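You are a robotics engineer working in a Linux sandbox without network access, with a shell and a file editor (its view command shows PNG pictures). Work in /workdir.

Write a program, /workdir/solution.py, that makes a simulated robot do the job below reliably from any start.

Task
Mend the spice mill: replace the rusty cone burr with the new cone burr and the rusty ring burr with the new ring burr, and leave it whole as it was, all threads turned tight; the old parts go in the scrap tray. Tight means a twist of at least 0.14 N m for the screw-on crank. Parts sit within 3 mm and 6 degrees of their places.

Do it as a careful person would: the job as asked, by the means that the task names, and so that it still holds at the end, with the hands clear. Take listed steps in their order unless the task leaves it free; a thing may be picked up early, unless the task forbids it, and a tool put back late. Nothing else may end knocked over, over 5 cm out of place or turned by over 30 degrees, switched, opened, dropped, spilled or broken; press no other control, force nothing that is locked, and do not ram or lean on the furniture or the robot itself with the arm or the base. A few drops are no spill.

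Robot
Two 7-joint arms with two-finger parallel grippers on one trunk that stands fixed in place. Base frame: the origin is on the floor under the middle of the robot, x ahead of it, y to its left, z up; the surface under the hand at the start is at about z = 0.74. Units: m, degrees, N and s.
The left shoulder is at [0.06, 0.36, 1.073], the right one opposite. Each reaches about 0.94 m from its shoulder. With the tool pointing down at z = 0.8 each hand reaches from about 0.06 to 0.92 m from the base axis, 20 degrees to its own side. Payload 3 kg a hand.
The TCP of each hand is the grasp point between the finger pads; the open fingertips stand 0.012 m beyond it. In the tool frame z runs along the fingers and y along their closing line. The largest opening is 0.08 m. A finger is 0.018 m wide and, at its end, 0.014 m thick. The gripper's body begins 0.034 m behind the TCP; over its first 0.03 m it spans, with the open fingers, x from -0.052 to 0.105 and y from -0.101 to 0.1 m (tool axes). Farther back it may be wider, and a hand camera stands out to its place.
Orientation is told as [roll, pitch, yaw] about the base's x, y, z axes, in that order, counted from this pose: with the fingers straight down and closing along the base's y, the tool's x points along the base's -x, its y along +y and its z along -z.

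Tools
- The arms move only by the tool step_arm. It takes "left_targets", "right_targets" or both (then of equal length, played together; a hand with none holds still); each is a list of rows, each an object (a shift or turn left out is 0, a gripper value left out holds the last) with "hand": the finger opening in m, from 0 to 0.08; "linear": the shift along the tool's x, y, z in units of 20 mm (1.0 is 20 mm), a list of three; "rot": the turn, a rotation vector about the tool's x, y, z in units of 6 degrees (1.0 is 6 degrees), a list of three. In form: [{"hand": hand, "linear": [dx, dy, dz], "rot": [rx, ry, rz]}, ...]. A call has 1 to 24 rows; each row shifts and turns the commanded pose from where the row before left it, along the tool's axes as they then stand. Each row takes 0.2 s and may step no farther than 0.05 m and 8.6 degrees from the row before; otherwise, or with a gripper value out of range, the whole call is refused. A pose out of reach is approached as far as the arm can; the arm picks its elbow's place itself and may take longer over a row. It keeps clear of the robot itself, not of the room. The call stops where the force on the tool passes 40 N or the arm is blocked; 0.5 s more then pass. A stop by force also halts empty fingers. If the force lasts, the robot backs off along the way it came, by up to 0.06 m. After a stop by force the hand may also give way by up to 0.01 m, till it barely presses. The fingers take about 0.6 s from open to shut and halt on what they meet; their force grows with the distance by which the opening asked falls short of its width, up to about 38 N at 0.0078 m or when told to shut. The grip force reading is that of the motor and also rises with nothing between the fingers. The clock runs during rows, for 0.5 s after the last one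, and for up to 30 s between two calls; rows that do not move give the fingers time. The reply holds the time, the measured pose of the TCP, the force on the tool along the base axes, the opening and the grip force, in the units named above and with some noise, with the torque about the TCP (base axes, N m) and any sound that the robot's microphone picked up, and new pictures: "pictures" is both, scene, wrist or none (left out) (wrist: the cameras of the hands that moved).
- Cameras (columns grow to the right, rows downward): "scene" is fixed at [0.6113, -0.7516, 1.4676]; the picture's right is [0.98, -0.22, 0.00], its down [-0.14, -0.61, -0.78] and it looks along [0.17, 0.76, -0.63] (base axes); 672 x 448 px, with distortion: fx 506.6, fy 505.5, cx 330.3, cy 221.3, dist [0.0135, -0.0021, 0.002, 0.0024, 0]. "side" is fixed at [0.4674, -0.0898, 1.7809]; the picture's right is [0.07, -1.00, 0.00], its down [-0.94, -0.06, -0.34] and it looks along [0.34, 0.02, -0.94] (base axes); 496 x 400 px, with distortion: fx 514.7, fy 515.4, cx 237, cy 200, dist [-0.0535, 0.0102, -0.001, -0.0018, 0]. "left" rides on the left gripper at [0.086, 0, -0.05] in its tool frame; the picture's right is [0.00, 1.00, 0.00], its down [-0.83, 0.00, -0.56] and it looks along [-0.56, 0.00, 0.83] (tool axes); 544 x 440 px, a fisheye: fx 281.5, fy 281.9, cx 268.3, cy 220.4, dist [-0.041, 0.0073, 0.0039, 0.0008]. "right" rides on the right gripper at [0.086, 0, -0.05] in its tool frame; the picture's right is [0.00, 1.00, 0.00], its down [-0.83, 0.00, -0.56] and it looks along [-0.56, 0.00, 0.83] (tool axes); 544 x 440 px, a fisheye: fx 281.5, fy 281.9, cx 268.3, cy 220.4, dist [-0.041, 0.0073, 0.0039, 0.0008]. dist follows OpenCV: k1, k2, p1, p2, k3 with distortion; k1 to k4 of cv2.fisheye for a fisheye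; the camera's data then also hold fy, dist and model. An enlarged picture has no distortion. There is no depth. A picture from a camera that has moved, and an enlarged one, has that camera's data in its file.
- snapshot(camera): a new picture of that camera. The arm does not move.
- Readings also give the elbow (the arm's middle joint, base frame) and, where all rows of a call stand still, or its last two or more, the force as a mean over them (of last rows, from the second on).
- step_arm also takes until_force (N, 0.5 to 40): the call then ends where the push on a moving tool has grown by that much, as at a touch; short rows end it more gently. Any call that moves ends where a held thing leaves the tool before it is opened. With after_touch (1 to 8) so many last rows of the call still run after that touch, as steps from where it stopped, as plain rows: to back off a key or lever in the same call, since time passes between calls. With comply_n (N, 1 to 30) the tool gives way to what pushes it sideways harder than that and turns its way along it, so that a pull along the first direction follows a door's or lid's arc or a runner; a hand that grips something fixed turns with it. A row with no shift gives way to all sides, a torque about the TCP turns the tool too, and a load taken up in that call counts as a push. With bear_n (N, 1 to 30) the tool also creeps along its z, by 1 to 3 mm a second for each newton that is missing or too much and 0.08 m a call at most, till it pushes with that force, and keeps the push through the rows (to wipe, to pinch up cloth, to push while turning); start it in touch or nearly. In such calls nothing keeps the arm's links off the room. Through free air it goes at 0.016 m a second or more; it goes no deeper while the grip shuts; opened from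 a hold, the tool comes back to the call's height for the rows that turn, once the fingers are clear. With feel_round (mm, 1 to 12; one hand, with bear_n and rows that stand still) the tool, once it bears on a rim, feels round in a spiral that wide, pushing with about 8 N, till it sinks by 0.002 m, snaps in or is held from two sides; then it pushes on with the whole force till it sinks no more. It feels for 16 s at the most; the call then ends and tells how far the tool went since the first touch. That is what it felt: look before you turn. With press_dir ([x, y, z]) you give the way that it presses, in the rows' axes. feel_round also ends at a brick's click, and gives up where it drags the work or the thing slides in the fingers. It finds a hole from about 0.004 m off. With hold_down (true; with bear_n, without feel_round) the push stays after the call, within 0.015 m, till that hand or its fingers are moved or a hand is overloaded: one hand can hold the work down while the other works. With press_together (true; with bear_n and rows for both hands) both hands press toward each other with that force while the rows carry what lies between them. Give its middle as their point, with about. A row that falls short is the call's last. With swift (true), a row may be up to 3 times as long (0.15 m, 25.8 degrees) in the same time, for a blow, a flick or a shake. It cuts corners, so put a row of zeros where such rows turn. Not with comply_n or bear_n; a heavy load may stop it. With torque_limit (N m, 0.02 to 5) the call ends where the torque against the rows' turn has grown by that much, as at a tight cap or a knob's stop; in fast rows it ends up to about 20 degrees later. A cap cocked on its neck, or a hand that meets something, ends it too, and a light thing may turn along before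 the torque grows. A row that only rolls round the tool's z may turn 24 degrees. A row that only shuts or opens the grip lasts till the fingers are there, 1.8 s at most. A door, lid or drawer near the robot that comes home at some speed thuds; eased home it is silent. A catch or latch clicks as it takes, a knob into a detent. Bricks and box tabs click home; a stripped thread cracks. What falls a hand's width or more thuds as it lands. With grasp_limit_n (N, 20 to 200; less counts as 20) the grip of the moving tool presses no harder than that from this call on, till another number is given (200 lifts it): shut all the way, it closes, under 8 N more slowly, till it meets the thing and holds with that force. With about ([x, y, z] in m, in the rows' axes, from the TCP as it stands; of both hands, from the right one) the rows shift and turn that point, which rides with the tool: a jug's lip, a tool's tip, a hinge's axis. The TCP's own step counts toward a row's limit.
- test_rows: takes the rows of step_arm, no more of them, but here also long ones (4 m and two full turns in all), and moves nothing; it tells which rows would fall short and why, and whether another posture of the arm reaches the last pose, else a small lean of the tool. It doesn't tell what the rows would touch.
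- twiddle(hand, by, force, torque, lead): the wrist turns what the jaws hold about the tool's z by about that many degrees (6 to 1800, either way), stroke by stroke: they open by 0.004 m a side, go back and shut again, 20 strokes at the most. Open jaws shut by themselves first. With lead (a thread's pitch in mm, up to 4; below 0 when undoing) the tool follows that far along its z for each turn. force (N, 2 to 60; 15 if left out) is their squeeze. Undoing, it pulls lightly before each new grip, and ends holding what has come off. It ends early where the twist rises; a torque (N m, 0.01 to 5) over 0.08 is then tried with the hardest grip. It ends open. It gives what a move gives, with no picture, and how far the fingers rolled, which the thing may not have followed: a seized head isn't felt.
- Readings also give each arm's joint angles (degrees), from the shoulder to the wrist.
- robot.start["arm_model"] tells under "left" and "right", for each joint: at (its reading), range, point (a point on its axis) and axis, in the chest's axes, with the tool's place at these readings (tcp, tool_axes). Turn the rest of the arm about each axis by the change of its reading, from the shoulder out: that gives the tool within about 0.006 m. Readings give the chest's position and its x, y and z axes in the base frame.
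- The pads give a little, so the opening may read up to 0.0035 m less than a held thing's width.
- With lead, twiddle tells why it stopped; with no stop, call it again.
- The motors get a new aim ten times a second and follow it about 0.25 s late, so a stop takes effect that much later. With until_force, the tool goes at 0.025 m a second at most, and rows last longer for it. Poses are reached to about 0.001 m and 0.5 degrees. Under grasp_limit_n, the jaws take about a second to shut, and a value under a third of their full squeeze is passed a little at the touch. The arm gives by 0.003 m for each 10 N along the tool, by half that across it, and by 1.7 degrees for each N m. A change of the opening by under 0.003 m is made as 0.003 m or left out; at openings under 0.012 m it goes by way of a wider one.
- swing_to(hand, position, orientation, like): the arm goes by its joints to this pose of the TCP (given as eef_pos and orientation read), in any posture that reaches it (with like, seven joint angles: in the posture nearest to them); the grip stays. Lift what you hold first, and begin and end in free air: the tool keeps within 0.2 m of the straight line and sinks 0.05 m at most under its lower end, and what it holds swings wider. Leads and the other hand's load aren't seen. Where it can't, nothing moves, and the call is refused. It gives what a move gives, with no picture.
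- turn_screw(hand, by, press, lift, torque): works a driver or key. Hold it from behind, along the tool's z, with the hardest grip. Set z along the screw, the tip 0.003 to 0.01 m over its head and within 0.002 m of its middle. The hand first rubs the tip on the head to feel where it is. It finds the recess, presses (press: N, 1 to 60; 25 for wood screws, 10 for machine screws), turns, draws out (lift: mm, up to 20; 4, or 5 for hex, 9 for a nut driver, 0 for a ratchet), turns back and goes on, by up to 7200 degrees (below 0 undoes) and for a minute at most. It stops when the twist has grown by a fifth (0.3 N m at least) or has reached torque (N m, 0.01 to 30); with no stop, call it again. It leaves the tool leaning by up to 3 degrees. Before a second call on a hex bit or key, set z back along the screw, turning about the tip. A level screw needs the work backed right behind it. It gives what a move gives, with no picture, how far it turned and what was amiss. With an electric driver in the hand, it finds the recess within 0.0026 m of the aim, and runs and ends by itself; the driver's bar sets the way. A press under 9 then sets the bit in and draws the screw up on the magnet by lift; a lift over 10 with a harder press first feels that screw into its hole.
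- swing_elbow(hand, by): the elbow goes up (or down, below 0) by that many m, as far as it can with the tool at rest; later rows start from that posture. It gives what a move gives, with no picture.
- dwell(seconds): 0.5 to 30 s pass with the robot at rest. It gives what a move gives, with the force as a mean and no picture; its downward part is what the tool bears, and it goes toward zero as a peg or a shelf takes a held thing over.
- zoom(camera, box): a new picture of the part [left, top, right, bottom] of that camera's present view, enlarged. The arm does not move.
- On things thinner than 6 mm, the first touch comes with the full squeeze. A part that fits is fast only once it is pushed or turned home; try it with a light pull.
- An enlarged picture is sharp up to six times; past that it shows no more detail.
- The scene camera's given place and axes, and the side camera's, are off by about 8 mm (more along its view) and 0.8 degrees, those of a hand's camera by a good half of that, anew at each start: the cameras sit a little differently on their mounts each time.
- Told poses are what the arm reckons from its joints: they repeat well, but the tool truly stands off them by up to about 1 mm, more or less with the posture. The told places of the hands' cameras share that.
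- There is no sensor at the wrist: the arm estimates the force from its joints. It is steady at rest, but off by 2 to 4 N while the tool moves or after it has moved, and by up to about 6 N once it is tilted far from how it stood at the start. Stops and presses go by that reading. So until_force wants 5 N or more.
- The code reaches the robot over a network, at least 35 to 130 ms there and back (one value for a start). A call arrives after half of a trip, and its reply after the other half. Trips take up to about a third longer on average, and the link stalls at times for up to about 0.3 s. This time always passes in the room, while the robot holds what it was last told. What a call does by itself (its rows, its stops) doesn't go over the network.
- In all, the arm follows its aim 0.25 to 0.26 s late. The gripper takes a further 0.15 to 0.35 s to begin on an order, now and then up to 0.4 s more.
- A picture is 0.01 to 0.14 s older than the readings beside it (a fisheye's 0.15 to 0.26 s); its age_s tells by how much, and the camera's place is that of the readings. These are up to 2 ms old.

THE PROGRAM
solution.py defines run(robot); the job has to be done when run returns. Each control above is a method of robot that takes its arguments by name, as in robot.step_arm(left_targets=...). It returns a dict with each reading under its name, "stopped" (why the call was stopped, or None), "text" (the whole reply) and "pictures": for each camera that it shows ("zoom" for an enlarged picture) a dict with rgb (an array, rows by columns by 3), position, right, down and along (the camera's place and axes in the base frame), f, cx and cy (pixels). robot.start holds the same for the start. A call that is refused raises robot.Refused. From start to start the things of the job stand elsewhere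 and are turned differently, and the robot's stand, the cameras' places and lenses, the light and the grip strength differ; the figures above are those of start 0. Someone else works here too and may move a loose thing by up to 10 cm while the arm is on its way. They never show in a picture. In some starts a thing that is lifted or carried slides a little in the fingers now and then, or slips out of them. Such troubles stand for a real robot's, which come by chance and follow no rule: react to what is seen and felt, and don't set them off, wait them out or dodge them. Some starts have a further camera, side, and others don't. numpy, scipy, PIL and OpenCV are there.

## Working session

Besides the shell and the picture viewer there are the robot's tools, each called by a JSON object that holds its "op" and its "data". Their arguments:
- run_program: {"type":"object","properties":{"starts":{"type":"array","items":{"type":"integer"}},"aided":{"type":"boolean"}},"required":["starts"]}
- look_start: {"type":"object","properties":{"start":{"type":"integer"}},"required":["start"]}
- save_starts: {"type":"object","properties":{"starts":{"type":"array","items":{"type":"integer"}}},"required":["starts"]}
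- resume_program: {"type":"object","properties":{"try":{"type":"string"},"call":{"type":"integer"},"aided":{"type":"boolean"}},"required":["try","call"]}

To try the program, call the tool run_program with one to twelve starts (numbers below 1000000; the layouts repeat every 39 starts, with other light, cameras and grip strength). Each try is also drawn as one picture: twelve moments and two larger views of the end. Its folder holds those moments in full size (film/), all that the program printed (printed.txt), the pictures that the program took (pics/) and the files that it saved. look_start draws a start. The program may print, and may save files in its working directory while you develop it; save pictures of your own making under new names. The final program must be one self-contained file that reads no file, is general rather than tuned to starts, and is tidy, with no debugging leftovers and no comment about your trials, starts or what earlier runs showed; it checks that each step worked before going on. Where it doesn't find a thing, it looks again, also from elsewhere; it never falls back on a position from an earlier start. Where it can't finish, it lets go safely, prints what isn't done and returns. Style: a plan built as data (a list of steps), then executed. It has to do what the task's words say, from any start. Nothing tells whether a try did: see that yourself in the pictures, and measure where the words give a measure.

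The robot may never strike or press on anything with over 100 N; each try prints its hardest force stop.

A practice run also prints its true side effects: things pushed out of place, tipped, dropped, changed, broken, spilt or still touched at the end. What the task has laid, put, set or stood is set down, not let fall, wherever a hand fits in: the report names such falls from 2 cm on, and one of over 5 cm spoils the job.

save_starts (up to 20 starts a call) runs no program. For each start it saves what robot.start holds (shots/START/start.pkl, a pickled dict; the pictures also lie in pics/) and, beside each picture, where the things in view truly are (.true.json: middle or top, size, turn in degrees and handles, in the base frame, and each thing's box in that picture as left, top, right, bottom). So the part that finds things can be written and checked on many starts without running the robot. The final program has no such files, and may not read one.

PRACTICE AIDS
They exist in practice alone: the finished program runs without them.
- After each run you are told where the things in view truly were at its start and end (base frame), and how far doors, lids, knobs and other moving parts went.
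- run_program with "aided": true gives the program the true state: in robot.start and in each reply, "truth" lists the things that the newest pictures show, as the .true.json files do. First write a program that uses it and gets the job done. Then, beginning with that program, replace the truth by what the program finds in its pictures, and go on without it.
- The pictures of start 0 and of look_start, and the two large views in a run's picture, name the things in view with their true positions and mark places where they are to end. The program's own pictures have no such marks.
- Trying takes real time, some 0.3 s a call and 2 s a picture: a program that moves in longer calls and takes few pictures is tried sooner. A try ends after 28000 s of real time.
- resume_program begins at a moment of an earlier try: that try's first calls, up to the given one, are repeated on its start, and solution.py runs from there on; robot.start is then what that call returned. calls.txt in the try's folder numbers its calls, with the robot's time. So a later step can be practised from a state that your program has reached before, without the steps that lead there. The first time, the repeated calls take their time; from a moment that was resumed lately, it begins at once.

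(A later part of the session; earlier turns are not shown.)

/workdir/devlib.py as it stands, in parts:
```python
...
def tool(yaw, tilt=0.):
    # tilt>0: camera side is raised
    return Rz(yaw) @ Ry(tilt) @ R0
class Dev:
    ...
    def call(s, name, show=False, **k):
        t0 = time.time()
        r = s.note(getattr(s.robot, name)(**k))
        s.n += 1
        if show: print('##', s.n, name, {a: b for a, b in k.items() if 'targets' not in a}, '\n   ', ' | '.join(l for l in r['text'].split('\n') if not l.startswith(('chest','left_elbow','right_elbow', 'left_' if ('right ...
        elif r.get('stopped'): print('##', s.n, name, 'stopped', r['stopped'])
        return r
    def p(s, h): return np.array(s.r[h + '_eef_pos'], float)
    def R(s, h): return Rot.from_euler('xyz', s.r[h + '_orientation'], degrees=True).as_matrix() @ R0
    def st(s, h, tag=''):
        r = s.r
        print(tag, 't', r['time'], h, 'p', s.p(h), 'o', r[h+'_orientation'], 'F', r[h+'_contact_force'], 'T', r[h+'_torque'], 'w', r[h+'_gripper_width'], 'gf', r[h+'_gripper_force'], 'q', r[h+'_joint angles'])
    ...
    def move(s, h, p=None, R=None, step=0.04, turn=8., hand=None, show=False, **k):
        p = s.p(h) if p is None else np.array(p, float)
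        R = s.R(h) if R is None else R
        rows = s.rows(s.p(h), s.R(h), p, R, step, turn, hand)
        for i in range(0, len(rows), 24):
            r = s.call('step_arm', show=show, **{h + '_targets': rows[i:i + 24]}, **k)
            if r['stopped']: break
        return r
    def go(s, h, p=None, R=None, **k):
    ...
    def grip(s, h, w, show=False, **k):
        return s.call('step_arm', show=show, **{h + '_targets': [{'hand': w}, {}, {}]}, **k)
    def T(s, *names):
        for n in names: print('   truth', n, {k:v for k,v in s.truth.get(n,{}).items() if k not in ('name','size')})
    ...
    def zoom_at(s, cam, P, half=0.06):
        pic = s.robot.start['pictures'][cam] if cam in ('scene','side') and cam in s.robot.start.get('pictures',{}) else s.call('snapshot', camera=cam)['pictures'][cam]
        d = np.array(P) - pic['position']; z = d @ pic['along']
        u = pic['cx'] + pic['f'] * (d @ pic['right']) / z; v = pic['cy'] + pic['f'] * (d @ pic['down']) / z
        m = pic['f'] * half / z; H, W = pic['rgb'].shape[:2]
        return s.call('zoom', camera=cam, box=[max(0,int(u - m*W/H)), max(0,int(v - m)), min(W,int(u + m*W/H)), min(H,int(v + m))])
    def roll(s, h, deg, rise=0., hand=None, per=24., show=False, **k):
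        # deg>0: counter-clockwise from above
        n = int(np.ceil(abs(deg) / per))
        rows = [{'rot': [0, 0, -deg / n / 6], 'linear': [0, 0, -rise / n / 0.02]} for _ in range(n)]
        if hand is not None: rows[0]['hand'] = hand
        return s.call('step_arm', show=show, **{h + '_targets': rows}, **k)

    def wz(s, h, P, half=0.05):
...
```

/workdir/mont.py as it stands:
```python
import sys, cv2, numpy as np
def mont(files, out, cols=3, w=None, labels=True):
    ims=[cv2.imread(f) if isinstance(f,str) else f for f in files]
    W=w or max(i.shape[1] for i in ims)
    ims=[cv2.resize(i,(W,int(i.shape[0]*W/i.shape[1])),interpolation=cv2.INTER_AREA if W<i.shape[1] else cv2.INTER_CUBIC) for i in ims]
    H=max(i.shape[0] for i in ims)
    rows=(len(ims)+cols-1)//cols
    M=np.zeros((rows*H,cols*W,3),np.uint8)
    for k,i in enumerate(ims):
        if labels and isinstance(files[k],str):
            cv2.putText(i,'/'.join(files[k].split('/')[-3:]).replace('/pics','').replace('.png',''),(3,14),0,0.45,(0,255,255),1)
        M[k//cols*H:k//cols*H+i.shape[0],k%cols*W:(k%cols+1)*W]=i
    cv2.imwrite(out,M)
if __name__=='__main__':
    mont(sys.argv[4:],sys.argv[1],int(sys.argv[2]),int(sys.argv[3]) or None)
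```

View /workdir/m1.png

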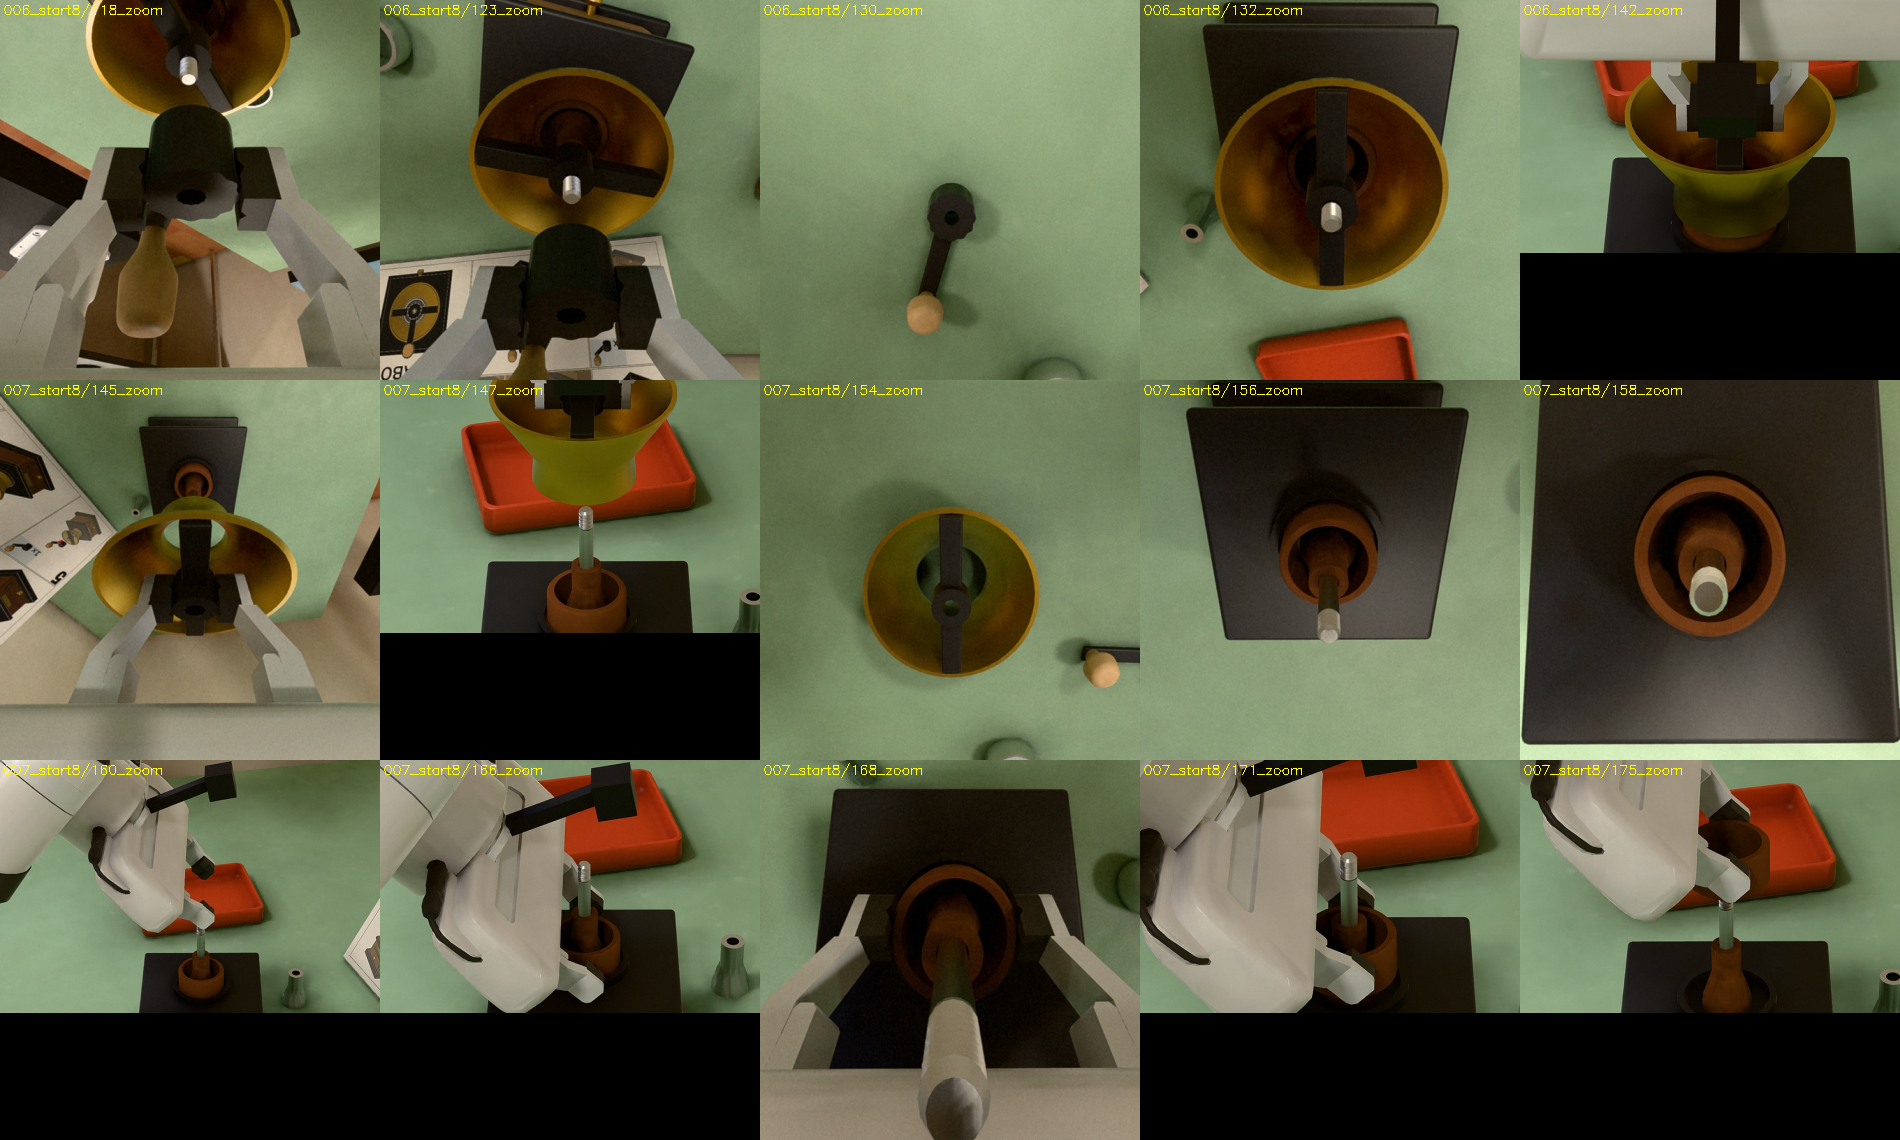

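```bash
cd /workdir && cat e3.py e4.py e5.py; tail -8 runs/007_start8/calls.txt; tail -12 runs/007_start8/printed.txt | cut -c1-400; ls runs/007_start8
```

```text
def run(robot):
    d = Dev(robot); h='right'
    c = np.array([0.623,-0.059,0.917])
    d.grip(h, 0.038)
    d.roll(h, -70); d.st(h)
    R = d.R(h); R=tool(-70)
    z=0.917
    for i in range(12):
        t0=time.time()
        d.go(h, [c[0],c[1],z], R)
        d.grip(h, 0.0); d.st(h,'grip')
        d.roll(h, 300, rise=0.00125*300/360, show=(i==0)); d.st(h,'turn')
        z += 0.00125*300/360
        r = d.call('snapshot', camera='scene'); d.T('screw-on crank','spice mill')
        if i>=4:
            p=d.p(h)
            d.move(h, p+[0,0,0.003], step=0.001, until_force=5); 
            d.call('dwell', seconds=0.5); d.st(h,'pull')
            r = d.call('snapshot', camera='scene'); d.T('screw-on crank','spice mill')
            if d.truth['screw-on crank']['foot_top_z'][0]>0.896+z-0.917+0.0015 and d.truth['spice mill']['foot_top_z'][0]<0.7405: break
            d.move(h, p)
        d.grip(h, 0.038)
        d.roll(h, -300); d.st(h,'back')
    d.zoom_at('scene', [c[0],c[1],0.92], 0.06)
def run(robot):
    d = Dev(robot); h='right'
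    c = np.array([0.623,-0.059,0.917])
    d.move(h, d.p(h)+[0,0,0.03], step=0.01); d.st(h)
    d.wz(h, d.p(h)+[0,0,-0.01], 0.04)
    d.roll(h, -230); d.st(h)
    d.call('dwell', seconds=0.5); d.st(h)
    d.call('dwell', seconds=0.5); d.st(h)
    d.wz(h, [c[0],c[1],0.9], 0.06)
    d.move(h, [0.45,-0.30,0.96], tool(0)); d.st(h)
    d.move(h, [0.45,-0.30,0.775], tool(0)); d.st(h)
    d.move(h, [0.45,-0.30,0.755], tool(0), step=0.002, until_force=6); d.st(h)
    d.grip(h, 0.04)
    d.move(h, [0.45,-0.30,0.96], tool(0)); d.st(h)
    d.wz(h, [0.45,-0.30,0.75], 0.08); d.T('screw-on crank')
    d.move(h, [c[0],c[1],1.0], tool(77)); d.st(h)
    d.wz(h, [c[0],c[1],0.89], 0.06)
    d.zoom_at('scene', [c[0],c[1],0.87], 0.06)
    d.go(h, [c[0],c[1],0.92], tool(77), hand=0.036); d.st(h)
    d.go(h, [c[0],c[1],0.892], tool(77), step=0.005); d.st(h)
    d.grip(h, 0.0); d.st(h)
    d.move(h, d.p(h)+[0,0,0.012], step=0.002, until_force=8); d.st(h,'pull')
    d.zoom_at('scene', [c[0],c[1],0.87], 0.06); d.T('hopper','spice mill','rusty ring burr')
def run(robot):
    d = Dev(robot); h='right'
    c = np.array([0.623,-0.059,0.917])
    d.move(h, [c[0],c[1],0.99], step=0.02); d.st(h)
    d.wz(h, [c[0],c[1],0.95], 0.07)
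    d.zoom_at('scene', [c[0],c[1],0.89], 0.07)
    d.move(h, [0.60,-0.40,0.99]); d.st(h)
    d.move(h, [0.60,-0.40,0.81]); d.st(h)
    d.move(h, [0.60,-0.40,0.79], step=0.002, until_force=6); d.st(h)
    d.grip(h, 0.036)
    d.move(h, [0.60,-0.40,0.96]); d.st(h)
    d.wz(h, [0.60,-0.40,0.78], 0.08); d.T('hopper')
    R = tool(167,45)
    d.move(h, [c[0],c[1],0.98], tool(167,0), hand=0.07); d.st(h)
    d.wz(h, [c[0],c[1],0.87], 0.06)
    d.move(h, [c[0],c[1],0.95], R); d.st(h)
    d.wz(h, [c[0],c[1],0.87], 0.04)
    d.zoom_at('scene', [c[0],c[1],0.93], 0.12)
    d.move(h, [c[0],c[1],0.88], R, step=0.01, until_force=8); d.st(h)
    d.go(h, [c[0],c[1],0.850], R, step=0.004, until_force=8); d.st(h)
    d.zoom_at('scene', [c[0],c[1],0.87], 0.08)
    d.grip(h, 0.0); d.st(h)
    d.wz(h, [c[0],c[1],0.86], 0.04)
    d.move(h, d.p(h)+[0,0,0.012], step=0.002, until_force=8); d.st(h,'pull')
    d.zoom_at('scene', [c[0],c[1],0.87], 0.06); d.T('spice mill','rusty ring burr','rusty cone burr')
    d.move(h, [c[0],c[1],0.94], step=0.01, until_force=8); d.st(h,'lift')
    d.wz(h, [c[0],c[1],0.93], 0.04)
    d.zoom_at('scene', [c[0],c[1],0.89], 0.07); d.T('spice mill','rusty ring burr','rusty cone burr')
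141 167.6 s zoom
142 169.6 s step_arm
143 169.7 s snapshot
144 169.7 s zoom
145 173.4 s step_arm
146 173.4 s zoom
147 173.5 s snapshot
148 173.6 s zoom
   corr 0.61 0.32
   corr 0.73 0.21
 t 165.9 right p [ 0.6223 -0.0597  0.8499] o [0.6, 44.7, 167.5] F [-1.8, 0.7, 0.7] T [-0.41, -0.09, -0.15] w 0.0696 gf 0.0 q [30.2, 29.6, 0.0, 116.4, -92.8, 29.1, -53.2]
 t 167.6 right p [ 0.6223 -0.0595  0.8501] o [0.7, 45.1, 167.5] F [-1.9, 2.0, 2.3] T [-0.51, -0.08, -0.21] w 0.0455 gf 37.8 q [30.4, 29.6, 0.0, 116.4, -93.4, 29.4, -52.6]
pull t 169.6 right p [ 0.6222 -0.059   0.8623] o [0.7, 45.2, 167.5] F [-3.9, 3.3, -0.1] T [-0.63, -0.2, -0.31] w 0.0455 gf 38.0 q [30.3, 28.0, 0.2, 117.1, -92.0, 29.5, -54.3]
   truth spice mill {'centre': [0.62, -0.058, 0.824], 'yaw': -103.0, 'tilt': 0, 'foot_top_z': [0.74, 0.908]}
   truth rusty ring burr {'centre': [0.623, -0.06, 0.852], 'yaw': -103.0, 'tilt': 0, 'foot_top_z': [0.84, 0.864]}
   truth rusty cone burr {'centre': [0.623, -0.059, 0.849], 'yaw': -103.0, 'tilt': 0, 'foot_top_z': [0.828, 0.87]}
lift t 173.4 right p [ 0.6234 -0.0605  0.9397] o [0.7, 45.2, 167.4] F [-1.6, 0.5, -0.9] T [-0.47, -0.12, -0.22] w 0.0455 gf 37.9 q [28.7, 18.7, 1.8, 120.2, -81.4, 30.3, -66.8]
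   truth spice mill {'centre': [0.62, -0.058, 0.824], 'yaw': -103.0, 'tilt': 0, 'foot_top_z': [0.74, 0.908]}
   truth rusty ring burr {'centre': [0.624, -0.061, 0.93], 'yaw': -103.0, 'tilt': 0, 'foot_top_z': [0.917, 0.942]}
   truth rusty cone burr {'centre': [0.623, -0.059, 0.849], 'yaw': -103.0, 'tilt': 0, 'foot_top_z': [0.828, 0.87]}
calls.txt
film
film.png
pics
printed.txt
solution.py
```

```bash
cd /workdir && cat > e8.py <<'EOF'
def run(robot):
    d = Dev(robot); h='right'
    c = np.array([0.6228,-0.0590,0.0]); R=tool(167,45)
    def at(z,dx=0,dy=0): return c+[dx/1000,dy/1000,z]
    def still(): d.call('step_arm',right_targets=[{},{},{}])
    def tr(*n): d.call('snapshot',camera='scene'); d.T(*n)
    # ring back down with offsets
    for dx,dy in ((0,0),(1.5,0),(0,3)):
        d.go(h,at(0.865,dx,dy),R,step=0.02)
        d.move(h,at(0.846,dx,dy),R,step=0.002,until_force=7); still(); d.st(h,f'ring {dx} {dy}'); tr('rusty ring burr')
    d.move(h,at(0.865),R); d.move(h,at(0.95),R)
    d.move(h,[0.48,-0.17,0.95],R); d.move(h,[0.48,-0.17,0.775],R)
    d.move(h,[0.48,-0.17,0.757],R,step=0.002,until_force=6); still(); d.st(h,'ring down'); tr('rusty ring burr')
    d.zoom_at('scene',[0.48,-0.17,0.78],0.08)
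    d.grip(h,0.07); d.move(h,[0.48,-0.17,0.95],R); tr('rusty ring burr')
    d.go(h,at(0.95),R,hand=0.04)
    d.wz(h,at(0.86),0.03)
    d.go(h,at(0.867),R,step=0.01,until_force=8); d.st(h,'cone pre')
    d.grip(h,0.0); d.st(h,'cone grip'); d.wz(h,at(0.86),0.04)
    d.zoom_at('scene',at(0.87),0.06)
    d.move(h,at(0.96),R,step=0.01,until_force=8); still(); d.st(h,'cone lift'); tr('rusty cone burr')
    d.wz(h,at(0.93),0.03); d.zoom_at('scene',at(0.93),0.06)
    for dx,dy in ((0,0),(0.7,0),(1.4,0),(0,-2)):
        d.go(h,at(0.952,dx,dy),R,step=0.02); still(); d.wz(h,at(0.93),0.03)
        r=d.move(h,at(0.935,dx,dy),R,step=0.002,until_force=7); still(); d.st(h,f'cone {dx} {dy}'); tr('rusty cone burr')
        if r['stopped']:
            pd=(d.R(h).T@[0,0,-1]).tolist()
            d.call('step_arm',show=True,right_targets=[{},{},{}],bear_n=8,feel_round=4,press_dir=pd); tr('rusty cone burr','spice mill')
        d.move(h,d.p(h)*[1,1,0]+[0,0,0.96],step=0.01)
EOF
cat devlib.py e8.py > solution.py
```

```text
(no output)
```

{"op": "resume_program", "data": {"try": "runs/007_start8", "call": 148, "aided": true}}

```text
start 8: the program ran to its end; ended at 253 s after 83 calls; force stops 0; side effects: cm cone worn is still touched; picture: runs/010_start8/film.png
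truly, at the start (base frame, m): spice mill middle [0.62, -0.058, 0.824], turned -103.0 degrees; new cone burr middle [0.745, -0.002, 0.761], turned -82.0 degrees; new ring burr middle [0.587, -0.221, 0.752], turned -161.0 degrees; hopper middle [0.623, -0.059, 0.865], turned -103.0 degrees; screw-on crank middle [0.653, -0.066, 0.915], turned -103.0 degrees; rusty cone burr middle [0.623, -0.059, 0.849], turned -103.0 degrees; rusty ring burr middle [0.623, -0.059, 0.84], turned -103.0 degrees; scrap top [0.675, 0.22, 0.744], turned -90.0 degrees
truly, at the end (base frame, m): spice mill middle [0.62, -0.058, 0.824], turned -103.0 degrees; new cone burr middle [0.745, -0.002, 0.761], turned -82.0 degrees; new ring burr middle [0.587, -0.221, 0.752], turned -161.0 degrees; hopper middle [0.601, -0.4, 0.771], turned -103.0 degrees; screw-on crank middle [0.478, -0.308, 0.759], turned -105.0 degrees; rusty cone burr middle [0.622, -0.062, 0.941], turned -103.0 degrees; rusty ring burr middle [0.48, -0.169, 0.752], turned -103.0 degrees; scrap top [0.675, 0.22, 0.744], turned -90.0 degrees; scrap tray middle [0.675, 0.22, 0.752], turned -90.0 degrees; leaflet middle [0.956, -0.13, 0.873], turned -81.0 degrees
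row's line, as far along as the tool got
ring down t 200.9 right p [ 0.48   -0.1693  0.7616] o [0.0, 45.1, 167.2] F [-4.8, 1.0, 2.9] T [-0.44, -0.25, -0.06] w 0.0455 gf 37.7 q [27.8, 25.5, 1.7, 141.2, -126.0, 36.8, -15.8]
   truth rusty ring burr {'centre': [0.48, -0.169, 0.752], 'yaw': -103.0, 'tilt': 0, 'foot_top_z': [0.74, 0.764]}
   truth rusty ring burr {'centre': [0.48, -0.169, 0.752], 'yaw': -103.0, 'tilt': 0, 'foot_top_z': [0.74, 0.764]}
   corr 1.12 0.37
   corr 0.92 0.49
   corr 1.21 0.26
   corr 0.37 0.3
cone pre t 212.8 right p [ 0.6232 -0.0581  0.8664] o [0.1, 45.2, 167.3] F [-3.1, 0.2, 0.8] T [-0.47, -0.18, -0.04] w 0.0395 gf 0.3 q [29.4, 27.6, 0.9, 117.1, -92.3, 29.3, -54.4]
cone grip t 214.5 right p [ 0.6231 -0.0583  0.8666] o [0.1, 45.2, 167.4] F [-2.6, 0.3, 1.5] T [-0.47, -0.06, -0.07] w 0.0164 gf 38.0 q [29.4, 27.6, 0.9, 117.2, -92.3, 29.4, -54.5]
cone lift t 220.1 right p [ 0.6216 -0.0595  0.9604] o [0.1, 45.2, 166.8] F [-0.7, 2.4, 0.3] T [-0.52, 0.03, -0.45] w 0.0164 gf 37.7 q [27.7, 16.3, 3.1, 120.9, -78.8, 30.9, -69.4]
   truth rusty cone burr {'centre': [0.622, -0.06, 0.943], 'yaw': -103.0, 'tilt': 0, 'foot_top_z': [0.922, 0.964]}
   corr 0.24 0.38
   corr 0.46 0.34
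cone 0 0 t 227.3 right p [ 0.623  -0.0582  0.9354] o [0.3, 44.9, 167.3] F [-2.5, 1.7, 0.0] T [-0.49, -0.25, -0.02] w 0.0164 gf 38.0 q [28.0, 19.3, 2.7, 119.9, -81.9, 30.1, -66.3]
   truth rusty cone burr {'centre': [0.623, -0.058, 0.918], 'yaw': -103.0, 'tilt': 0, 'foot_top_z': [0.897, 0.939]}
   corr 0.6 0.51
   corr 0.51 0.32
cone 0.7 0 t 235.7 right p [ 0.6233 -0.0595  0.9351] o [0.4, 45.2, 167.4] F [-4.1, 2.4, -1.8] T [-0.68, -0.46, -0.13] w 0.0164 gf 38.2 q [27.9, 19.3, 2.6, 120.0, -82.6, 30.3, -65.7]
   truth rusty cone burr {'centre': [0.623, -0.06, 0.918], 'yaw': -103.0, 'tilt': 0, 'foot_top_z': [0.897, 0.939]}
   corr 0.51 0.22
   corr 0.42 0.48
cone 1.4 0 t 243.8 right p [ 0.6243 -0.059   0.9356] o [0.4, 44.7, 167.4] F [-2.6, 2.4, 0.2] T [-0.65, -0.13, -0.12] w 0.0164 gf 38.7 q [27.6, 19.3, 2.9, 119.8, -81.5, 30.1, -66.9]
   truth rusty cone burr {'centre': [0.624, -0.059, 0.918], 'yaw': -103.0, 'tilt': 1, 'foot_top_z': [0.897, 0.939]}
   corr 0.88 0.38
   corr 1.37 0.31
cone 0 -2 t 252.0 right p [ 0.6226 -0.0598  0.9358] o [-0.5, 45.0, 167.0] F [0.9, 5.8, 1.5] T [-0.34, -0.27, -0.16] w 0.0164 gf 37.1 q [27.5, 19.0, 2.8, 120.3, -82.8, 29.5, -65.4]
   truth rusty cone burr {'centre': [0.623, -0.06, 0.918], 'yaw': -102.0, 'tilt': 1, 'foot_top_z': [0.897, 0.939]}
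```

```bash
cd /workdir && head -24 runs/010_start8/printed.txt | cut -c1-260; ls runs/010_start8/pics | grep zoom.png; python3 mont.py m1.png 4 440 runs/010_start8/pics/*_zoom.png
```

```text
   corr 1.54 0.33
   corr 1.14 0.25
## 4 step_arm stopped stopped in row 10 (right hand): the force on the tool changed by as much as was asked; the commanded pose now lies on the row's line, as far along as the tool got
ring 0 0 t 180.4 right p [ 0.6229 -0.0587  0.8502] o [0.0, 44.8, 166.8] F [-1.7, 2.4, 1.2] T [-0.71, -0.03, -0.23] w 0.0455 gf 37.5 q [31.8, 29.7, -1.7, 116.2, -92.6, 28.3, -52.5]
   truth rusty ring burr {'centre': [0.624, -0.059, 0.84], 'yaw': -103.0, 'tilt': 0, 'foot_top_z': [0.828, 0.852]}
   corr 0.92 0.28
   corr 0.58 0.28
## 10 step_arm stopped stopped in row 10 (right hand): the force on the tool changed by as much as was asked; the commanded pose now lies on the row's line, as far along as the tool got
ring 1.5 0 t 186.4 right p [ 0.6238 -0.0584  0.8521] o [0.0, 45.1, 166.9] F [-6.2, 1.2, 1.0] T [-0.48, -0.14, -0.19] w 0.0455 gf 38.0 q [31.9, 29.6, -1.7, 116.2, -92.8, 28.5, -52.5]
   truth rusty ring burr {'centre': [0.624, -0.059, 0.842], 'yaw': -103.0, 'tilt': 0, 'foot_top_z': [0.83, 0.855]}
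   corr 1.32 0.27
   corr 0.93 0.5
## 16 step_arm stopped stopped in row 8 (right hand): the force on the tool changed by as much as was asked; the commanded pose now lies on the row's line, as far along as the tool got
ring 0 3 t 192.0 right p [ 0.6232 -0.0565  0.8541] o [0.1, 45.2, 166.9] F [-4.4, -0.6, 1.5] T [-0.56, -0.12, -0.22] w 0.0455 gf 37.7 q [32.0, 29.4, -1.5, 116.2, -92.4, 28.9, -52.8]
   truth rusty ring burr {'centre': [0.624, -0.057, 0.844], 'yaw': -103.0, 'tilt': 0, 'foot_top_z': [0.832, 0.857]}
## 23 step_arm stopped stopped in row 10 (right hand): the force on the tool changed by as much as was asked; the commanded pose now lies on the row's line, as far along as the tool got
ring down t 200.9 right p [ 0.48   -0.1693  0.7616] o [0.0, 45.1, 167.2] F [-4.8, 1.0, 2.9] T [-0.44, -0.25, -0.06] w 0.0455 gf 37.7 q [27.8, 25.5, 1.7, 141.2, -126.0, 36.8, -15.8]
   truth rusty ring burr {'centre': [0.48, -0.169, 0.752], 'yaw': -103.0, 'tilt': 0, 'foot_top_z': [0.74, 0.764]}
   truth rusty ring burr {'centre': [0.48, -0.169, 0.752], 'yaw': -103.0, 'tilt': 0, 'foot_top_z': [0.74, 0.764]}
   corr 1.12 0.37
   corr 0.92 0.49
   corr 1.21 0.26
   corr 0.37 0.3
cone pre t 212.8 right p [ 0.6232 -0.0581  0.8664] o [0.1, 45.2, 167.3] F [-3.1, 0.2, 0.8] T [-0.47, -0.18, -0.04] w 0.0395 gf 0.3 q [29.4, 27.6, 0.9, 117.1, -92.3, 29.3, -54.4]
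179_zoom.png
207_zoom.png
214_zoom.png
219_zoom.png
221_zoom.png
225_zoom.png
227_zoom.png
232_zoom.png
241_zoom.png
250_zoom.png
259_zoom.png
```

View /workdir/m1.png

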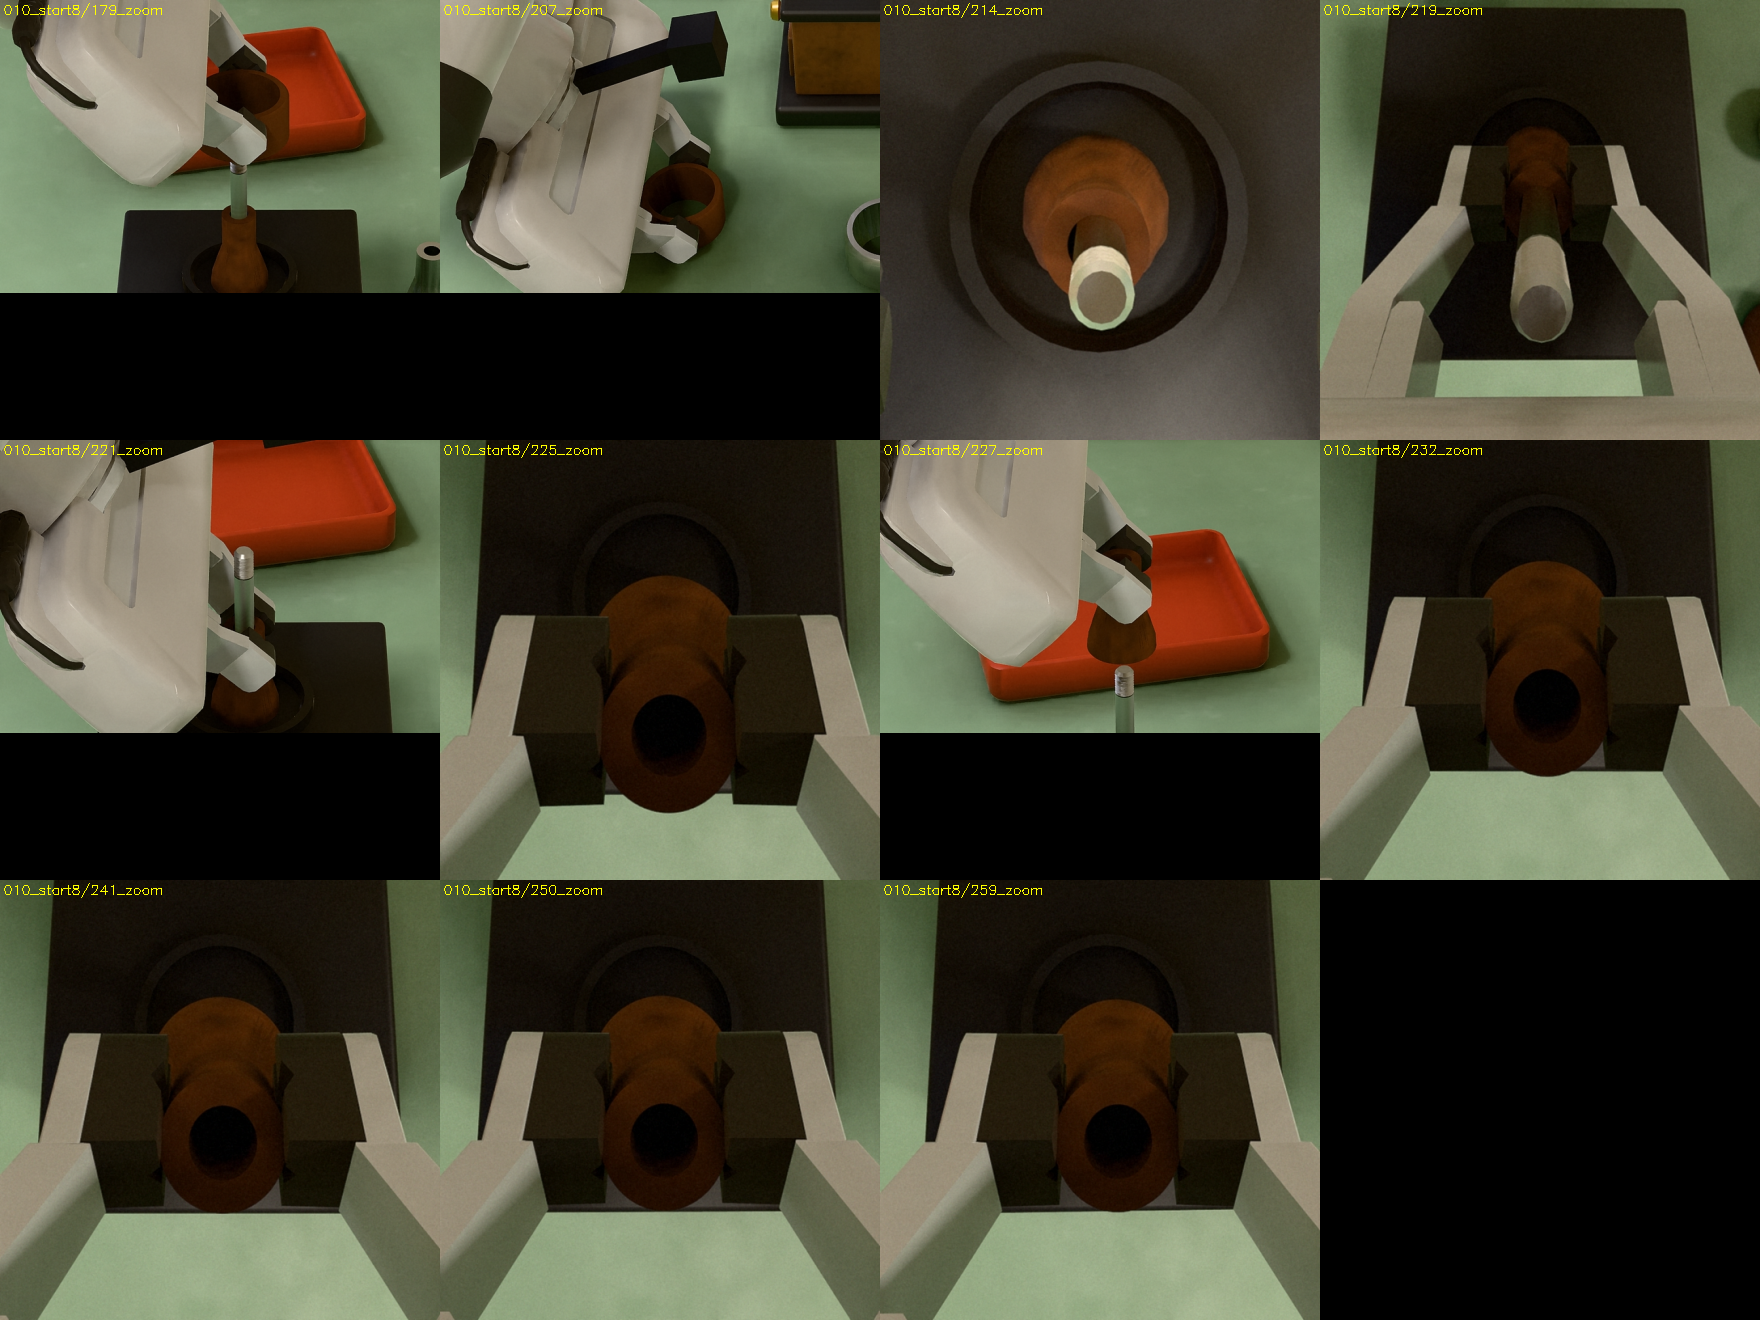

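```bash
cd /workdir && tail -2 runs/010_start8/calls.txt && cat > e9.py <<'EOF'
def run(robot):
    d = Dev(robot); h='right'
    c = np.array([0.6228,-0.0590,0.0]); R=tool(167,45)
    def at(z,dx=0,dy=0): return c+[dx/1000,dy/1000,z]
    def still(): d.call('step_arm',right_targets=[{},{},{}])
    def tr(*n): d.call('snapshot',camera='scene'); d.T(*n)
    def feel(f=8,w=4):
        pd=(d.R(h).T@[0,0,-1]).tolist()
        r=d.call('step_arm',right_targets=[{},{},{}],bear_n=f,feel_round=w,press_dir=pd); print('FEEL',r['stopped'],[l for l in r['text'].split('\n') if not l.startswith(('left_','right_','chest'))]); d.st(h)
    for dx,dy in ((-3,1),):
        d.go(h,at(0.952,dx,dy),R,step=0.02)
        r=d.move(h,at(0.935,dx,dy),R,step=0.002,until_force=7); still(); d.st(h,f'cone {dx} {dy}'); tr('rusty cone burr')
        if r['stopped']: feel(); tr('rusty cone burr','spice mill')
    d.move(h,at(0.862),R,step=0.01,until_force=8); still(); d.st(h,'cone down'); tr('rusty cone burr')
    d.grip(h,0.04); d.move(h,at(0.95),R); tr('rusty cone burr')
    d.move(h,[0.48,-0.1693,0.95],R,hand=0.07); d.move(h,[0.48,-0.1693,0.80],R); d.go(h,[0.48,-0.1693,0.7635],R,step=0.01); d.grip(h,0.0)
    d.move(h,[0.48,-0.1693,0.95],R); d.move(h,at(0.95),R)
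    d.go(h,at(0.865,2.5,-1),R,step=0.02)
    d.move(h,at(0.846,2.5,-1),R,step=0.002,until_force=7); still(); d.st(h,'ring'); tr('rusty ring burr')
    feel(); tr('rusty ring burr','spice mill')
    d.grip(h,0.07); d.move(h,at(0.99),R); tr('rusty ring burr')
    R=tool(77)
    d.move(h,[0.6005,-0.40,0.99],R,hand=0.036); d.move(h,[0.6005,-0.40,0.83],R);  d.go(h,[0.6005,-0.40,0.798],R,step=0.01); d.grip(h,0.0); d.st(h,'hopper grip')
    d.move(h,[0.6,-0.40,0.99],R); d.move(h,at(0.99),R); d.go(h,at(0.93),R,step=0.02); tr('hopper')
    d.move(h,at(0.888),R,step=0.002,until_force=7); still(); d.st(h,'hopper down'); tr('hopper')
    d.grip(h,0.036); d.move(h,at(0.99),R); tr('hopper')
    d.move(h,[0.45,-0.30,0.99],tool(0),hand=0.04); d.move(h,[0.45,-0.30,0.80],tool(0)); d.go(h,[0.45,-0.30,0.761],tool(0),step=0.01); d.grip(h,0.0); d.st(h,'crank grip')
    d.move(h,[0.45,-0.30,0.97],tool(0)); d.move(h,at(0.97),tool(0)); d.roll(h,220); d.go(h,at(0.935),tool(220),step=0.02); tr('screw-on crank')
    d.move(h,at(0.915),tool(220),step=0.002,until_force=7); still(); d.st(h,'crank down'); tr('screw-on crank')
EOF
cat devlib.py e9.py > solution.py
```

```text
230 252.1 s snapshot
231 253.2 s step_arm
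```

{"op": "resume_program", "data": {"try": "runs/010_start8", "call": 231, "aided": true}}

```text
start 8: the program ran to its end; ended at 345 s after 65 calls; force stops 1, the hardest at 61 N; side effects: cm crank is still touched; picture: runs/011_start8/film.png
truly, at the start (base frame, m): spice mill middle [0.62, -0.058, 0.824], turned -103.0 degrees; new cone burr middle [0.745, -0.002, 0.761], turned -82.0 degrees; new ring burr middle [0.587, -0.221, 0.752], turned -161.0 degrees; hopper middle [0.623, -0.059, 0.865], turned -103.0 degrees; screw-on crank middle [0.653, -0.066, 0.915], turned -103.0 degrees; rusty cone burr middle [0.623, -0.059, 0.849], turned -103.0 degrees; rusty ring burr middle [0.623, -0.059, 0.84], turned -103.0 degrees; scrap top [0.675, 0.22, 0.744], turned -90.0 degrees
truly, at the end (base frame, m): spice mill middle [0.62, -0.058, 0.824], turned -103.0 degrees; new cone burr middle [0.745, -0.002, 0.761], turned -82.0 degrees; new ring burr middle [0.587, -0.221, 0.752], turned -161.0 degrees; hopper middle [0.622, -0.059, 0.865], turned -103.0 degrees; screw-on crank middle [0.596, -0.072, 0.923], turned 115.0 degrees; rusty cone burr middle [0.623, -0.059, 0.849], turned -102.0 degrees; rusty ring burr middle [0.522, -0.201, 0.752], turned -100.0 degrees; scrap top [0.675, 0.22, 0.744], turned -90.0 degrees; scrap tray middle [0.675, 0.22, 0.752], turned -90.0 degrees; leaflet middle [0.956, -0.13, 0.873], turned -81.0 degrees
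 the first touch: [0.0042, -0.0005, -0.0369]', 'stops so far: 1, the hardest at 61 N', 'stopped in row 3 (right hand): it sank and bears again, or is held from two sides; the commanded pose is now the measured one']
 t 296.0 right p [ 0.6371 -0.0626  0.8772] o [-1.1, 45.7, 165.6] F [-1.1, 2.9, 2.7] T [-0.55, -0.09, -0.15] w 0.0 gf 0.1 q [26.4, 27.5, 3.2, 115.8, -92.1, 29.8, -55.4]
   truth rusty ring burr {'centre': [0.522, -0.201, 0.752], 'yaw': -100.0, 'tilt': 0, 'foot_top_z': [0.74, 0.764]}
   truth spice mill {'centre': [0.62, -0.058, 0.824], 'yaw': -103.0, 'tilt': 0, 'foot_top_z': [0.74, 0.908]}
   truth rusty ring burr {'centre': [0.522, -0.201, 0.752], 'yaw': -100.0, 'tilt': 0, 'foot_top_z': [0.74, 0.764]}
   corr 1.1 0.32
   corr 0.71 0.22
hopper grip t 308.4 right p [ 0.6015 -0.3997  0.7981] o [0.0, 0.1, 76.7] F [-2.9, 1.6, 0.0] T [-0.26, -0.26, -0.02] w 0.0217 gf 38.0 q [-0.5, 27.0, -3.4, 127.8, 3.4, 25.3, -83.3]
   corr 0.58 0.14
   corr 0.71 0.22
   truth hopper {'centre': [0.622, -0.059, 0.903], 'yaw': -103.0, 'tilt': 1, 'foot_top_z': [0.871, 0.935]}
## 44 step_arm stopped stopped in row 21 (right hand): the force on the tool changed by as much as was asked; the commanded pose now lies on the row's line, as far along as the tool got
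hopper down t 321.3 right p [ 0.623  -0.0578  0.892 ] o [-0.1, -0.3, 77.0] F [-1.2, 3.3, 0.1] T [-0.44, -0.06, 0.05] w 0.0217 gf 37.7 q [21.8, 28.2, 6.9, 107.3, -4.5, 44.6, -46.0]
   truth hopper {'centre': [0.623, -0.058, 0.865], 'yaw': -103.0, 'tilt': 0, 'foot_top_z': [0.834, 0.896]}
   truth hopper {'centre': [0.622, -0.059, 0.865], 'yaw': -103.0, 'tilt': 0, 'foot_top_z': [0.834, 0.896]}
   corr 0.88 0.14
   corr 0.75 0.41
crank grip t 332.9 right p [ 0.4498 -0.3004  0.7611] o [-0.1, 0.0, 0.1] F [-1.4, 0.0, 1.0] T [-0.09, -0.02, -0.07] w 0.0269 gf 38.2 q [9.2, 20.0, -0.4, 154.2, 0.3, 5.9, 8.4]
   corr 0.66 0.5
   corr 1.32 0.44
   truth screw-on crank {'centre': [0.596, -0.072, 0.932], 'yaw': 115.0, 'tilt': 1, 'foot_top_z': [0.913, 0.952]}
## 63 step_arm stopped stopped in row 7 (right hand): the force on the tool changed by as much as was asked; the commanded pose now lies on the row's line, as far along as the tool got
crank down t 345.0 right p [ 0.6226 -0.0593  0.9253] o [0.0, 0.0, -140.1] F [-1.4, 0.6, 0.9] T [-0.22, -0.04, 0.14] w 0.0269 gf 38.5 q [-7.4, 31.2, 39.6, 105.7, -24.8, 52.0, -176.1]
   truth screw-on crank {'centre': [0.596, -0.072, 0.923], 'yaw': 115.0, 'tilt': 0, 'foot_top_z': [0.904, 0.942]}
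```

```bash
cd /workdir && grep -v corr runs/011_start8/printed.txt | cut -c1-330 | sed 's/ q \[.*//; s/the commanded pose now.*//'; tail -1 runs/011_start8/calls.txt
```

```text
## 4 step_arm stopped stopped in row 6 (right hand): the force on the tool changed by as much as was asked; 
cone -3 1 t 258.3 right p [ 0.6192 -0.0578  0.9472] o [-0.1, 44.8, 167.1] F [-3.2, 1.7, 1.9] T [-0.54, -0.17, -0.12] w 0.0164 gf 37.5
   truth rusty cone burr {'centre': [0.619, -0.058, 0.93], 'yaw': -103.0, 'tilt': 1, 'foot_top_z': [0.908, 0.951]}
FEEL None ['time: 268.9', "right joints allow a turn about the tool's z of: [170.0, -150.0]", 'the right tool went since the first touch: [0.0037, -0.0011, -0.0801]']
 t 268.9 right p [ 0.6228 -0.059   0.867 ] o [-1.4, 45.8, 166.0] F [-1.5, 2.3, 2.3] T [-0.63, 0.0, -0.24] w 0.0164 gf 38.4
   truth rusty cone burr {'centre': [0.623, -0.059, 0.849], 'yaw': -102.0, 'tilt': 1, 'foot_top_z': [0.828, 0.871]}
   truth spice mill {'centre': [0.62, -0.058, 0.824], 'yaw': -103.0, 'tilt': 0, 'foot_top_z': [0.74, 0.908]}
## 9 step_arm stopped stopped in row 1 (right hand): the force on the tool changed by as much as was asked; 
cone down t 271.2 right p [ 0.6232 -0.0586  0.8665] o [-0.5, 45.4, 166.7] F [-4.1, 1.2, 1.4] T [-0.6, -0.3, -0.11] w 0.0164 gf 38.2
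   truth rusty cone burr {'centre': [0.623, -0.058, 0.849], 'yaw': -102.0, 'tilt': 0, 'foot_top_z': [0.828, 0.87]}
   truth rusty cone burr {'centre': [0.623, -0.058, 0.849], 'yaw': -102.0, 'tilt': 0, 'foot_top_z': [0.828, 0.87]}
## 23 step_arm stopped stopped in row 5 (right hand): the force on the tool passed its limit at 61 N (the readings are from after the stop); the commanded pose is now the measured one
## 24 step_arm stopped stopped in row 3 (right hand): the force on the tool changed by as much as was asked; 
ring t 288.9 right p [ 0.6324 -0.0621  0.9148] o [-0.9, 46.1, 165.9] F [-1.4, 2.1, 2.0] T [-0.57, -0.07, -0.19] w 0.0 gf 0.2
   truth rusty ring burr {'centre': [0.522, -0.201, 0.752], 'yaw': -100.0, 'tilt': 0, 'foot_top_z': [0.74, 0.764]}
## 27 step_arm stopped stopped in row 3 (right hand): it sank and bears again, or is held from two sides; the commanded pose is now the measured one
FEEL stopped in row 3 (right hand): it sank and bears again, or is held from two sides; the commanded pose is now the measured one ['time: 296.0', "right joints allow a turn about the tool's z of: [170.0, -150.0]", 'the right tool went since the first touch: [0.0042, -0.0005, -0.0369]', 'stops so far: 1, the hardest at 61 N', 's
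 t 296.0 right p [ 0.6371 -0.0626  0.8772] o [-1.1, 45.7, 165.6] F [-1.1, 2.9, 2.7] T [-0.55, -0.09, -0.15] w 0.0 gf 0.1
   truth rusty ring burr {'centre': [0.522, -0.201, 0.752], 'yaw': -100.0, 'tilt': 0, 'foot_top_z': [0.74, 0.764]}
   truth spice mill {'centre': [0.62, -0.058, 0.824], 'yaw': -103.0, 'tilt': 0, 'foot_top_z': [0.74, 0.908]}
   truth rusty ring burr {'centre': [0.522, -0.201, 0.752], 'yaw': -100.0, 'tilt': 0, 'foot_top_z': [0.74, 0.764]}
hopper grip t 308.4 right p [ 0.6015 -0.3997  0.7981] o [0.0, 0.1, 76.7] F [-2.9, 1.6, 0.0] T [-0.26, -0.26, -0.02] w 0.0217 gf 38.0
   truth hopper {'centre': [0.622, -0.059, 0.903], 'yaw': -103.0, 'tilt': 1, 'foot_top_z': [0.871, 0.935]}
## 44 step_arm stopped stopped in row 21 (right hand): the force on the tool changed by as much as was asked; 
hopper down t 321.3 right p [ 0.623  -0.0578  0.892 ] o [-0.1, -0.3, 77.0] F [-1.2, 3.3, 0.1] T [-0.44, -0.06, 0.05] w 0.0217 gf 37.7
   truth hopper {'centre': [0.623, -0.058, 0.865], 'yaw': -103.0, 'tilt': 0, 'foot_top_z': [0.834, 0.896]}
   truth hopper {'centre': [0.622, -0.059, 0.865], 'yaw': -103.0, 'tilt': 0, 'foot_top_z': [0.834, 0.896]}
crank grip t 332.9 right p [ 0.4498 -0.3004  0.7611] o [-0.1, 0.0, 0.1] F [-1.4, 0.0, 1.0] T [-0.09, -0.02, -0.07] w 0.0269 gf 38.2
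   truth screw-on crank {'centre': [0.596, -0.072, 0.932], 'yaw': 115.0, 'tilt': 1, 'foot_top_z': [0.913, 0.952]}
## 63 step_arm stopped stopped in row 7 (right hand): the force on the tool changed by as much as was asked; 
crank down t 345.0 right p [ 0.6226 -0.0593  0.9253] o [0.0, 0.0, -140.1] F [-1.4, 0.6, 0.9] T [-0.22, -0.04, 0.14] w 0.0269 gf 38.5
   truth screw-on crank {'centre': [0.596, -0.072, 0.923], 'yaw': 115.0, 'tilt': 0, 'foot_top_z': [0.904, 0.942]}
296 345.0 s snapshot
```

```bash
cd /workdir && cat > e10.py <<'EOF'
def run(robot):
    d = Dev(robot); h='right'
    c = np.array([0.6228,-0.0590,0.0])
    def at(z,dx=0,dy=0): return c+[dx/1000,dy/1000,z]
    def still(): d.call('step_arm',right_targets=[{},{},{}])
    def tr(*n): d.call('snapshot',camera='scene'); d.T(*n)
    def extra(r): print('    ',[l for l in r['text'].split('\n') if not l.startswith(('left_','right_','chest','right joints','stops so'))])
    for i in range(10):
        r=d.roll(h,-290,bear_n=4,torque_limit=0.3) if i<2 else d.roll(h,-290,rise=-0.00125*290/360,torque_limit=0.3); extra(r); d.st(h,'turn'); tr('screw-on crank')
        if r['stopped']: break
        d.grip(h,0.038); d.roll(h,290); d.go(h,at(d.p(h)[2]),tool(220)); d.grip(h,0.0); d.st(h,'regrip')
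    for k in range(12):
        r=d.call('step_arm',right_targets=[{'rot':[0,0,0.5]},{},{},{},{}]); d.st(h,'tighten'); extra(r); tr('screw-on crank','spice mill')
EOF
cat devlib.py e10.py > solution.py
```

```text
(no output)
```

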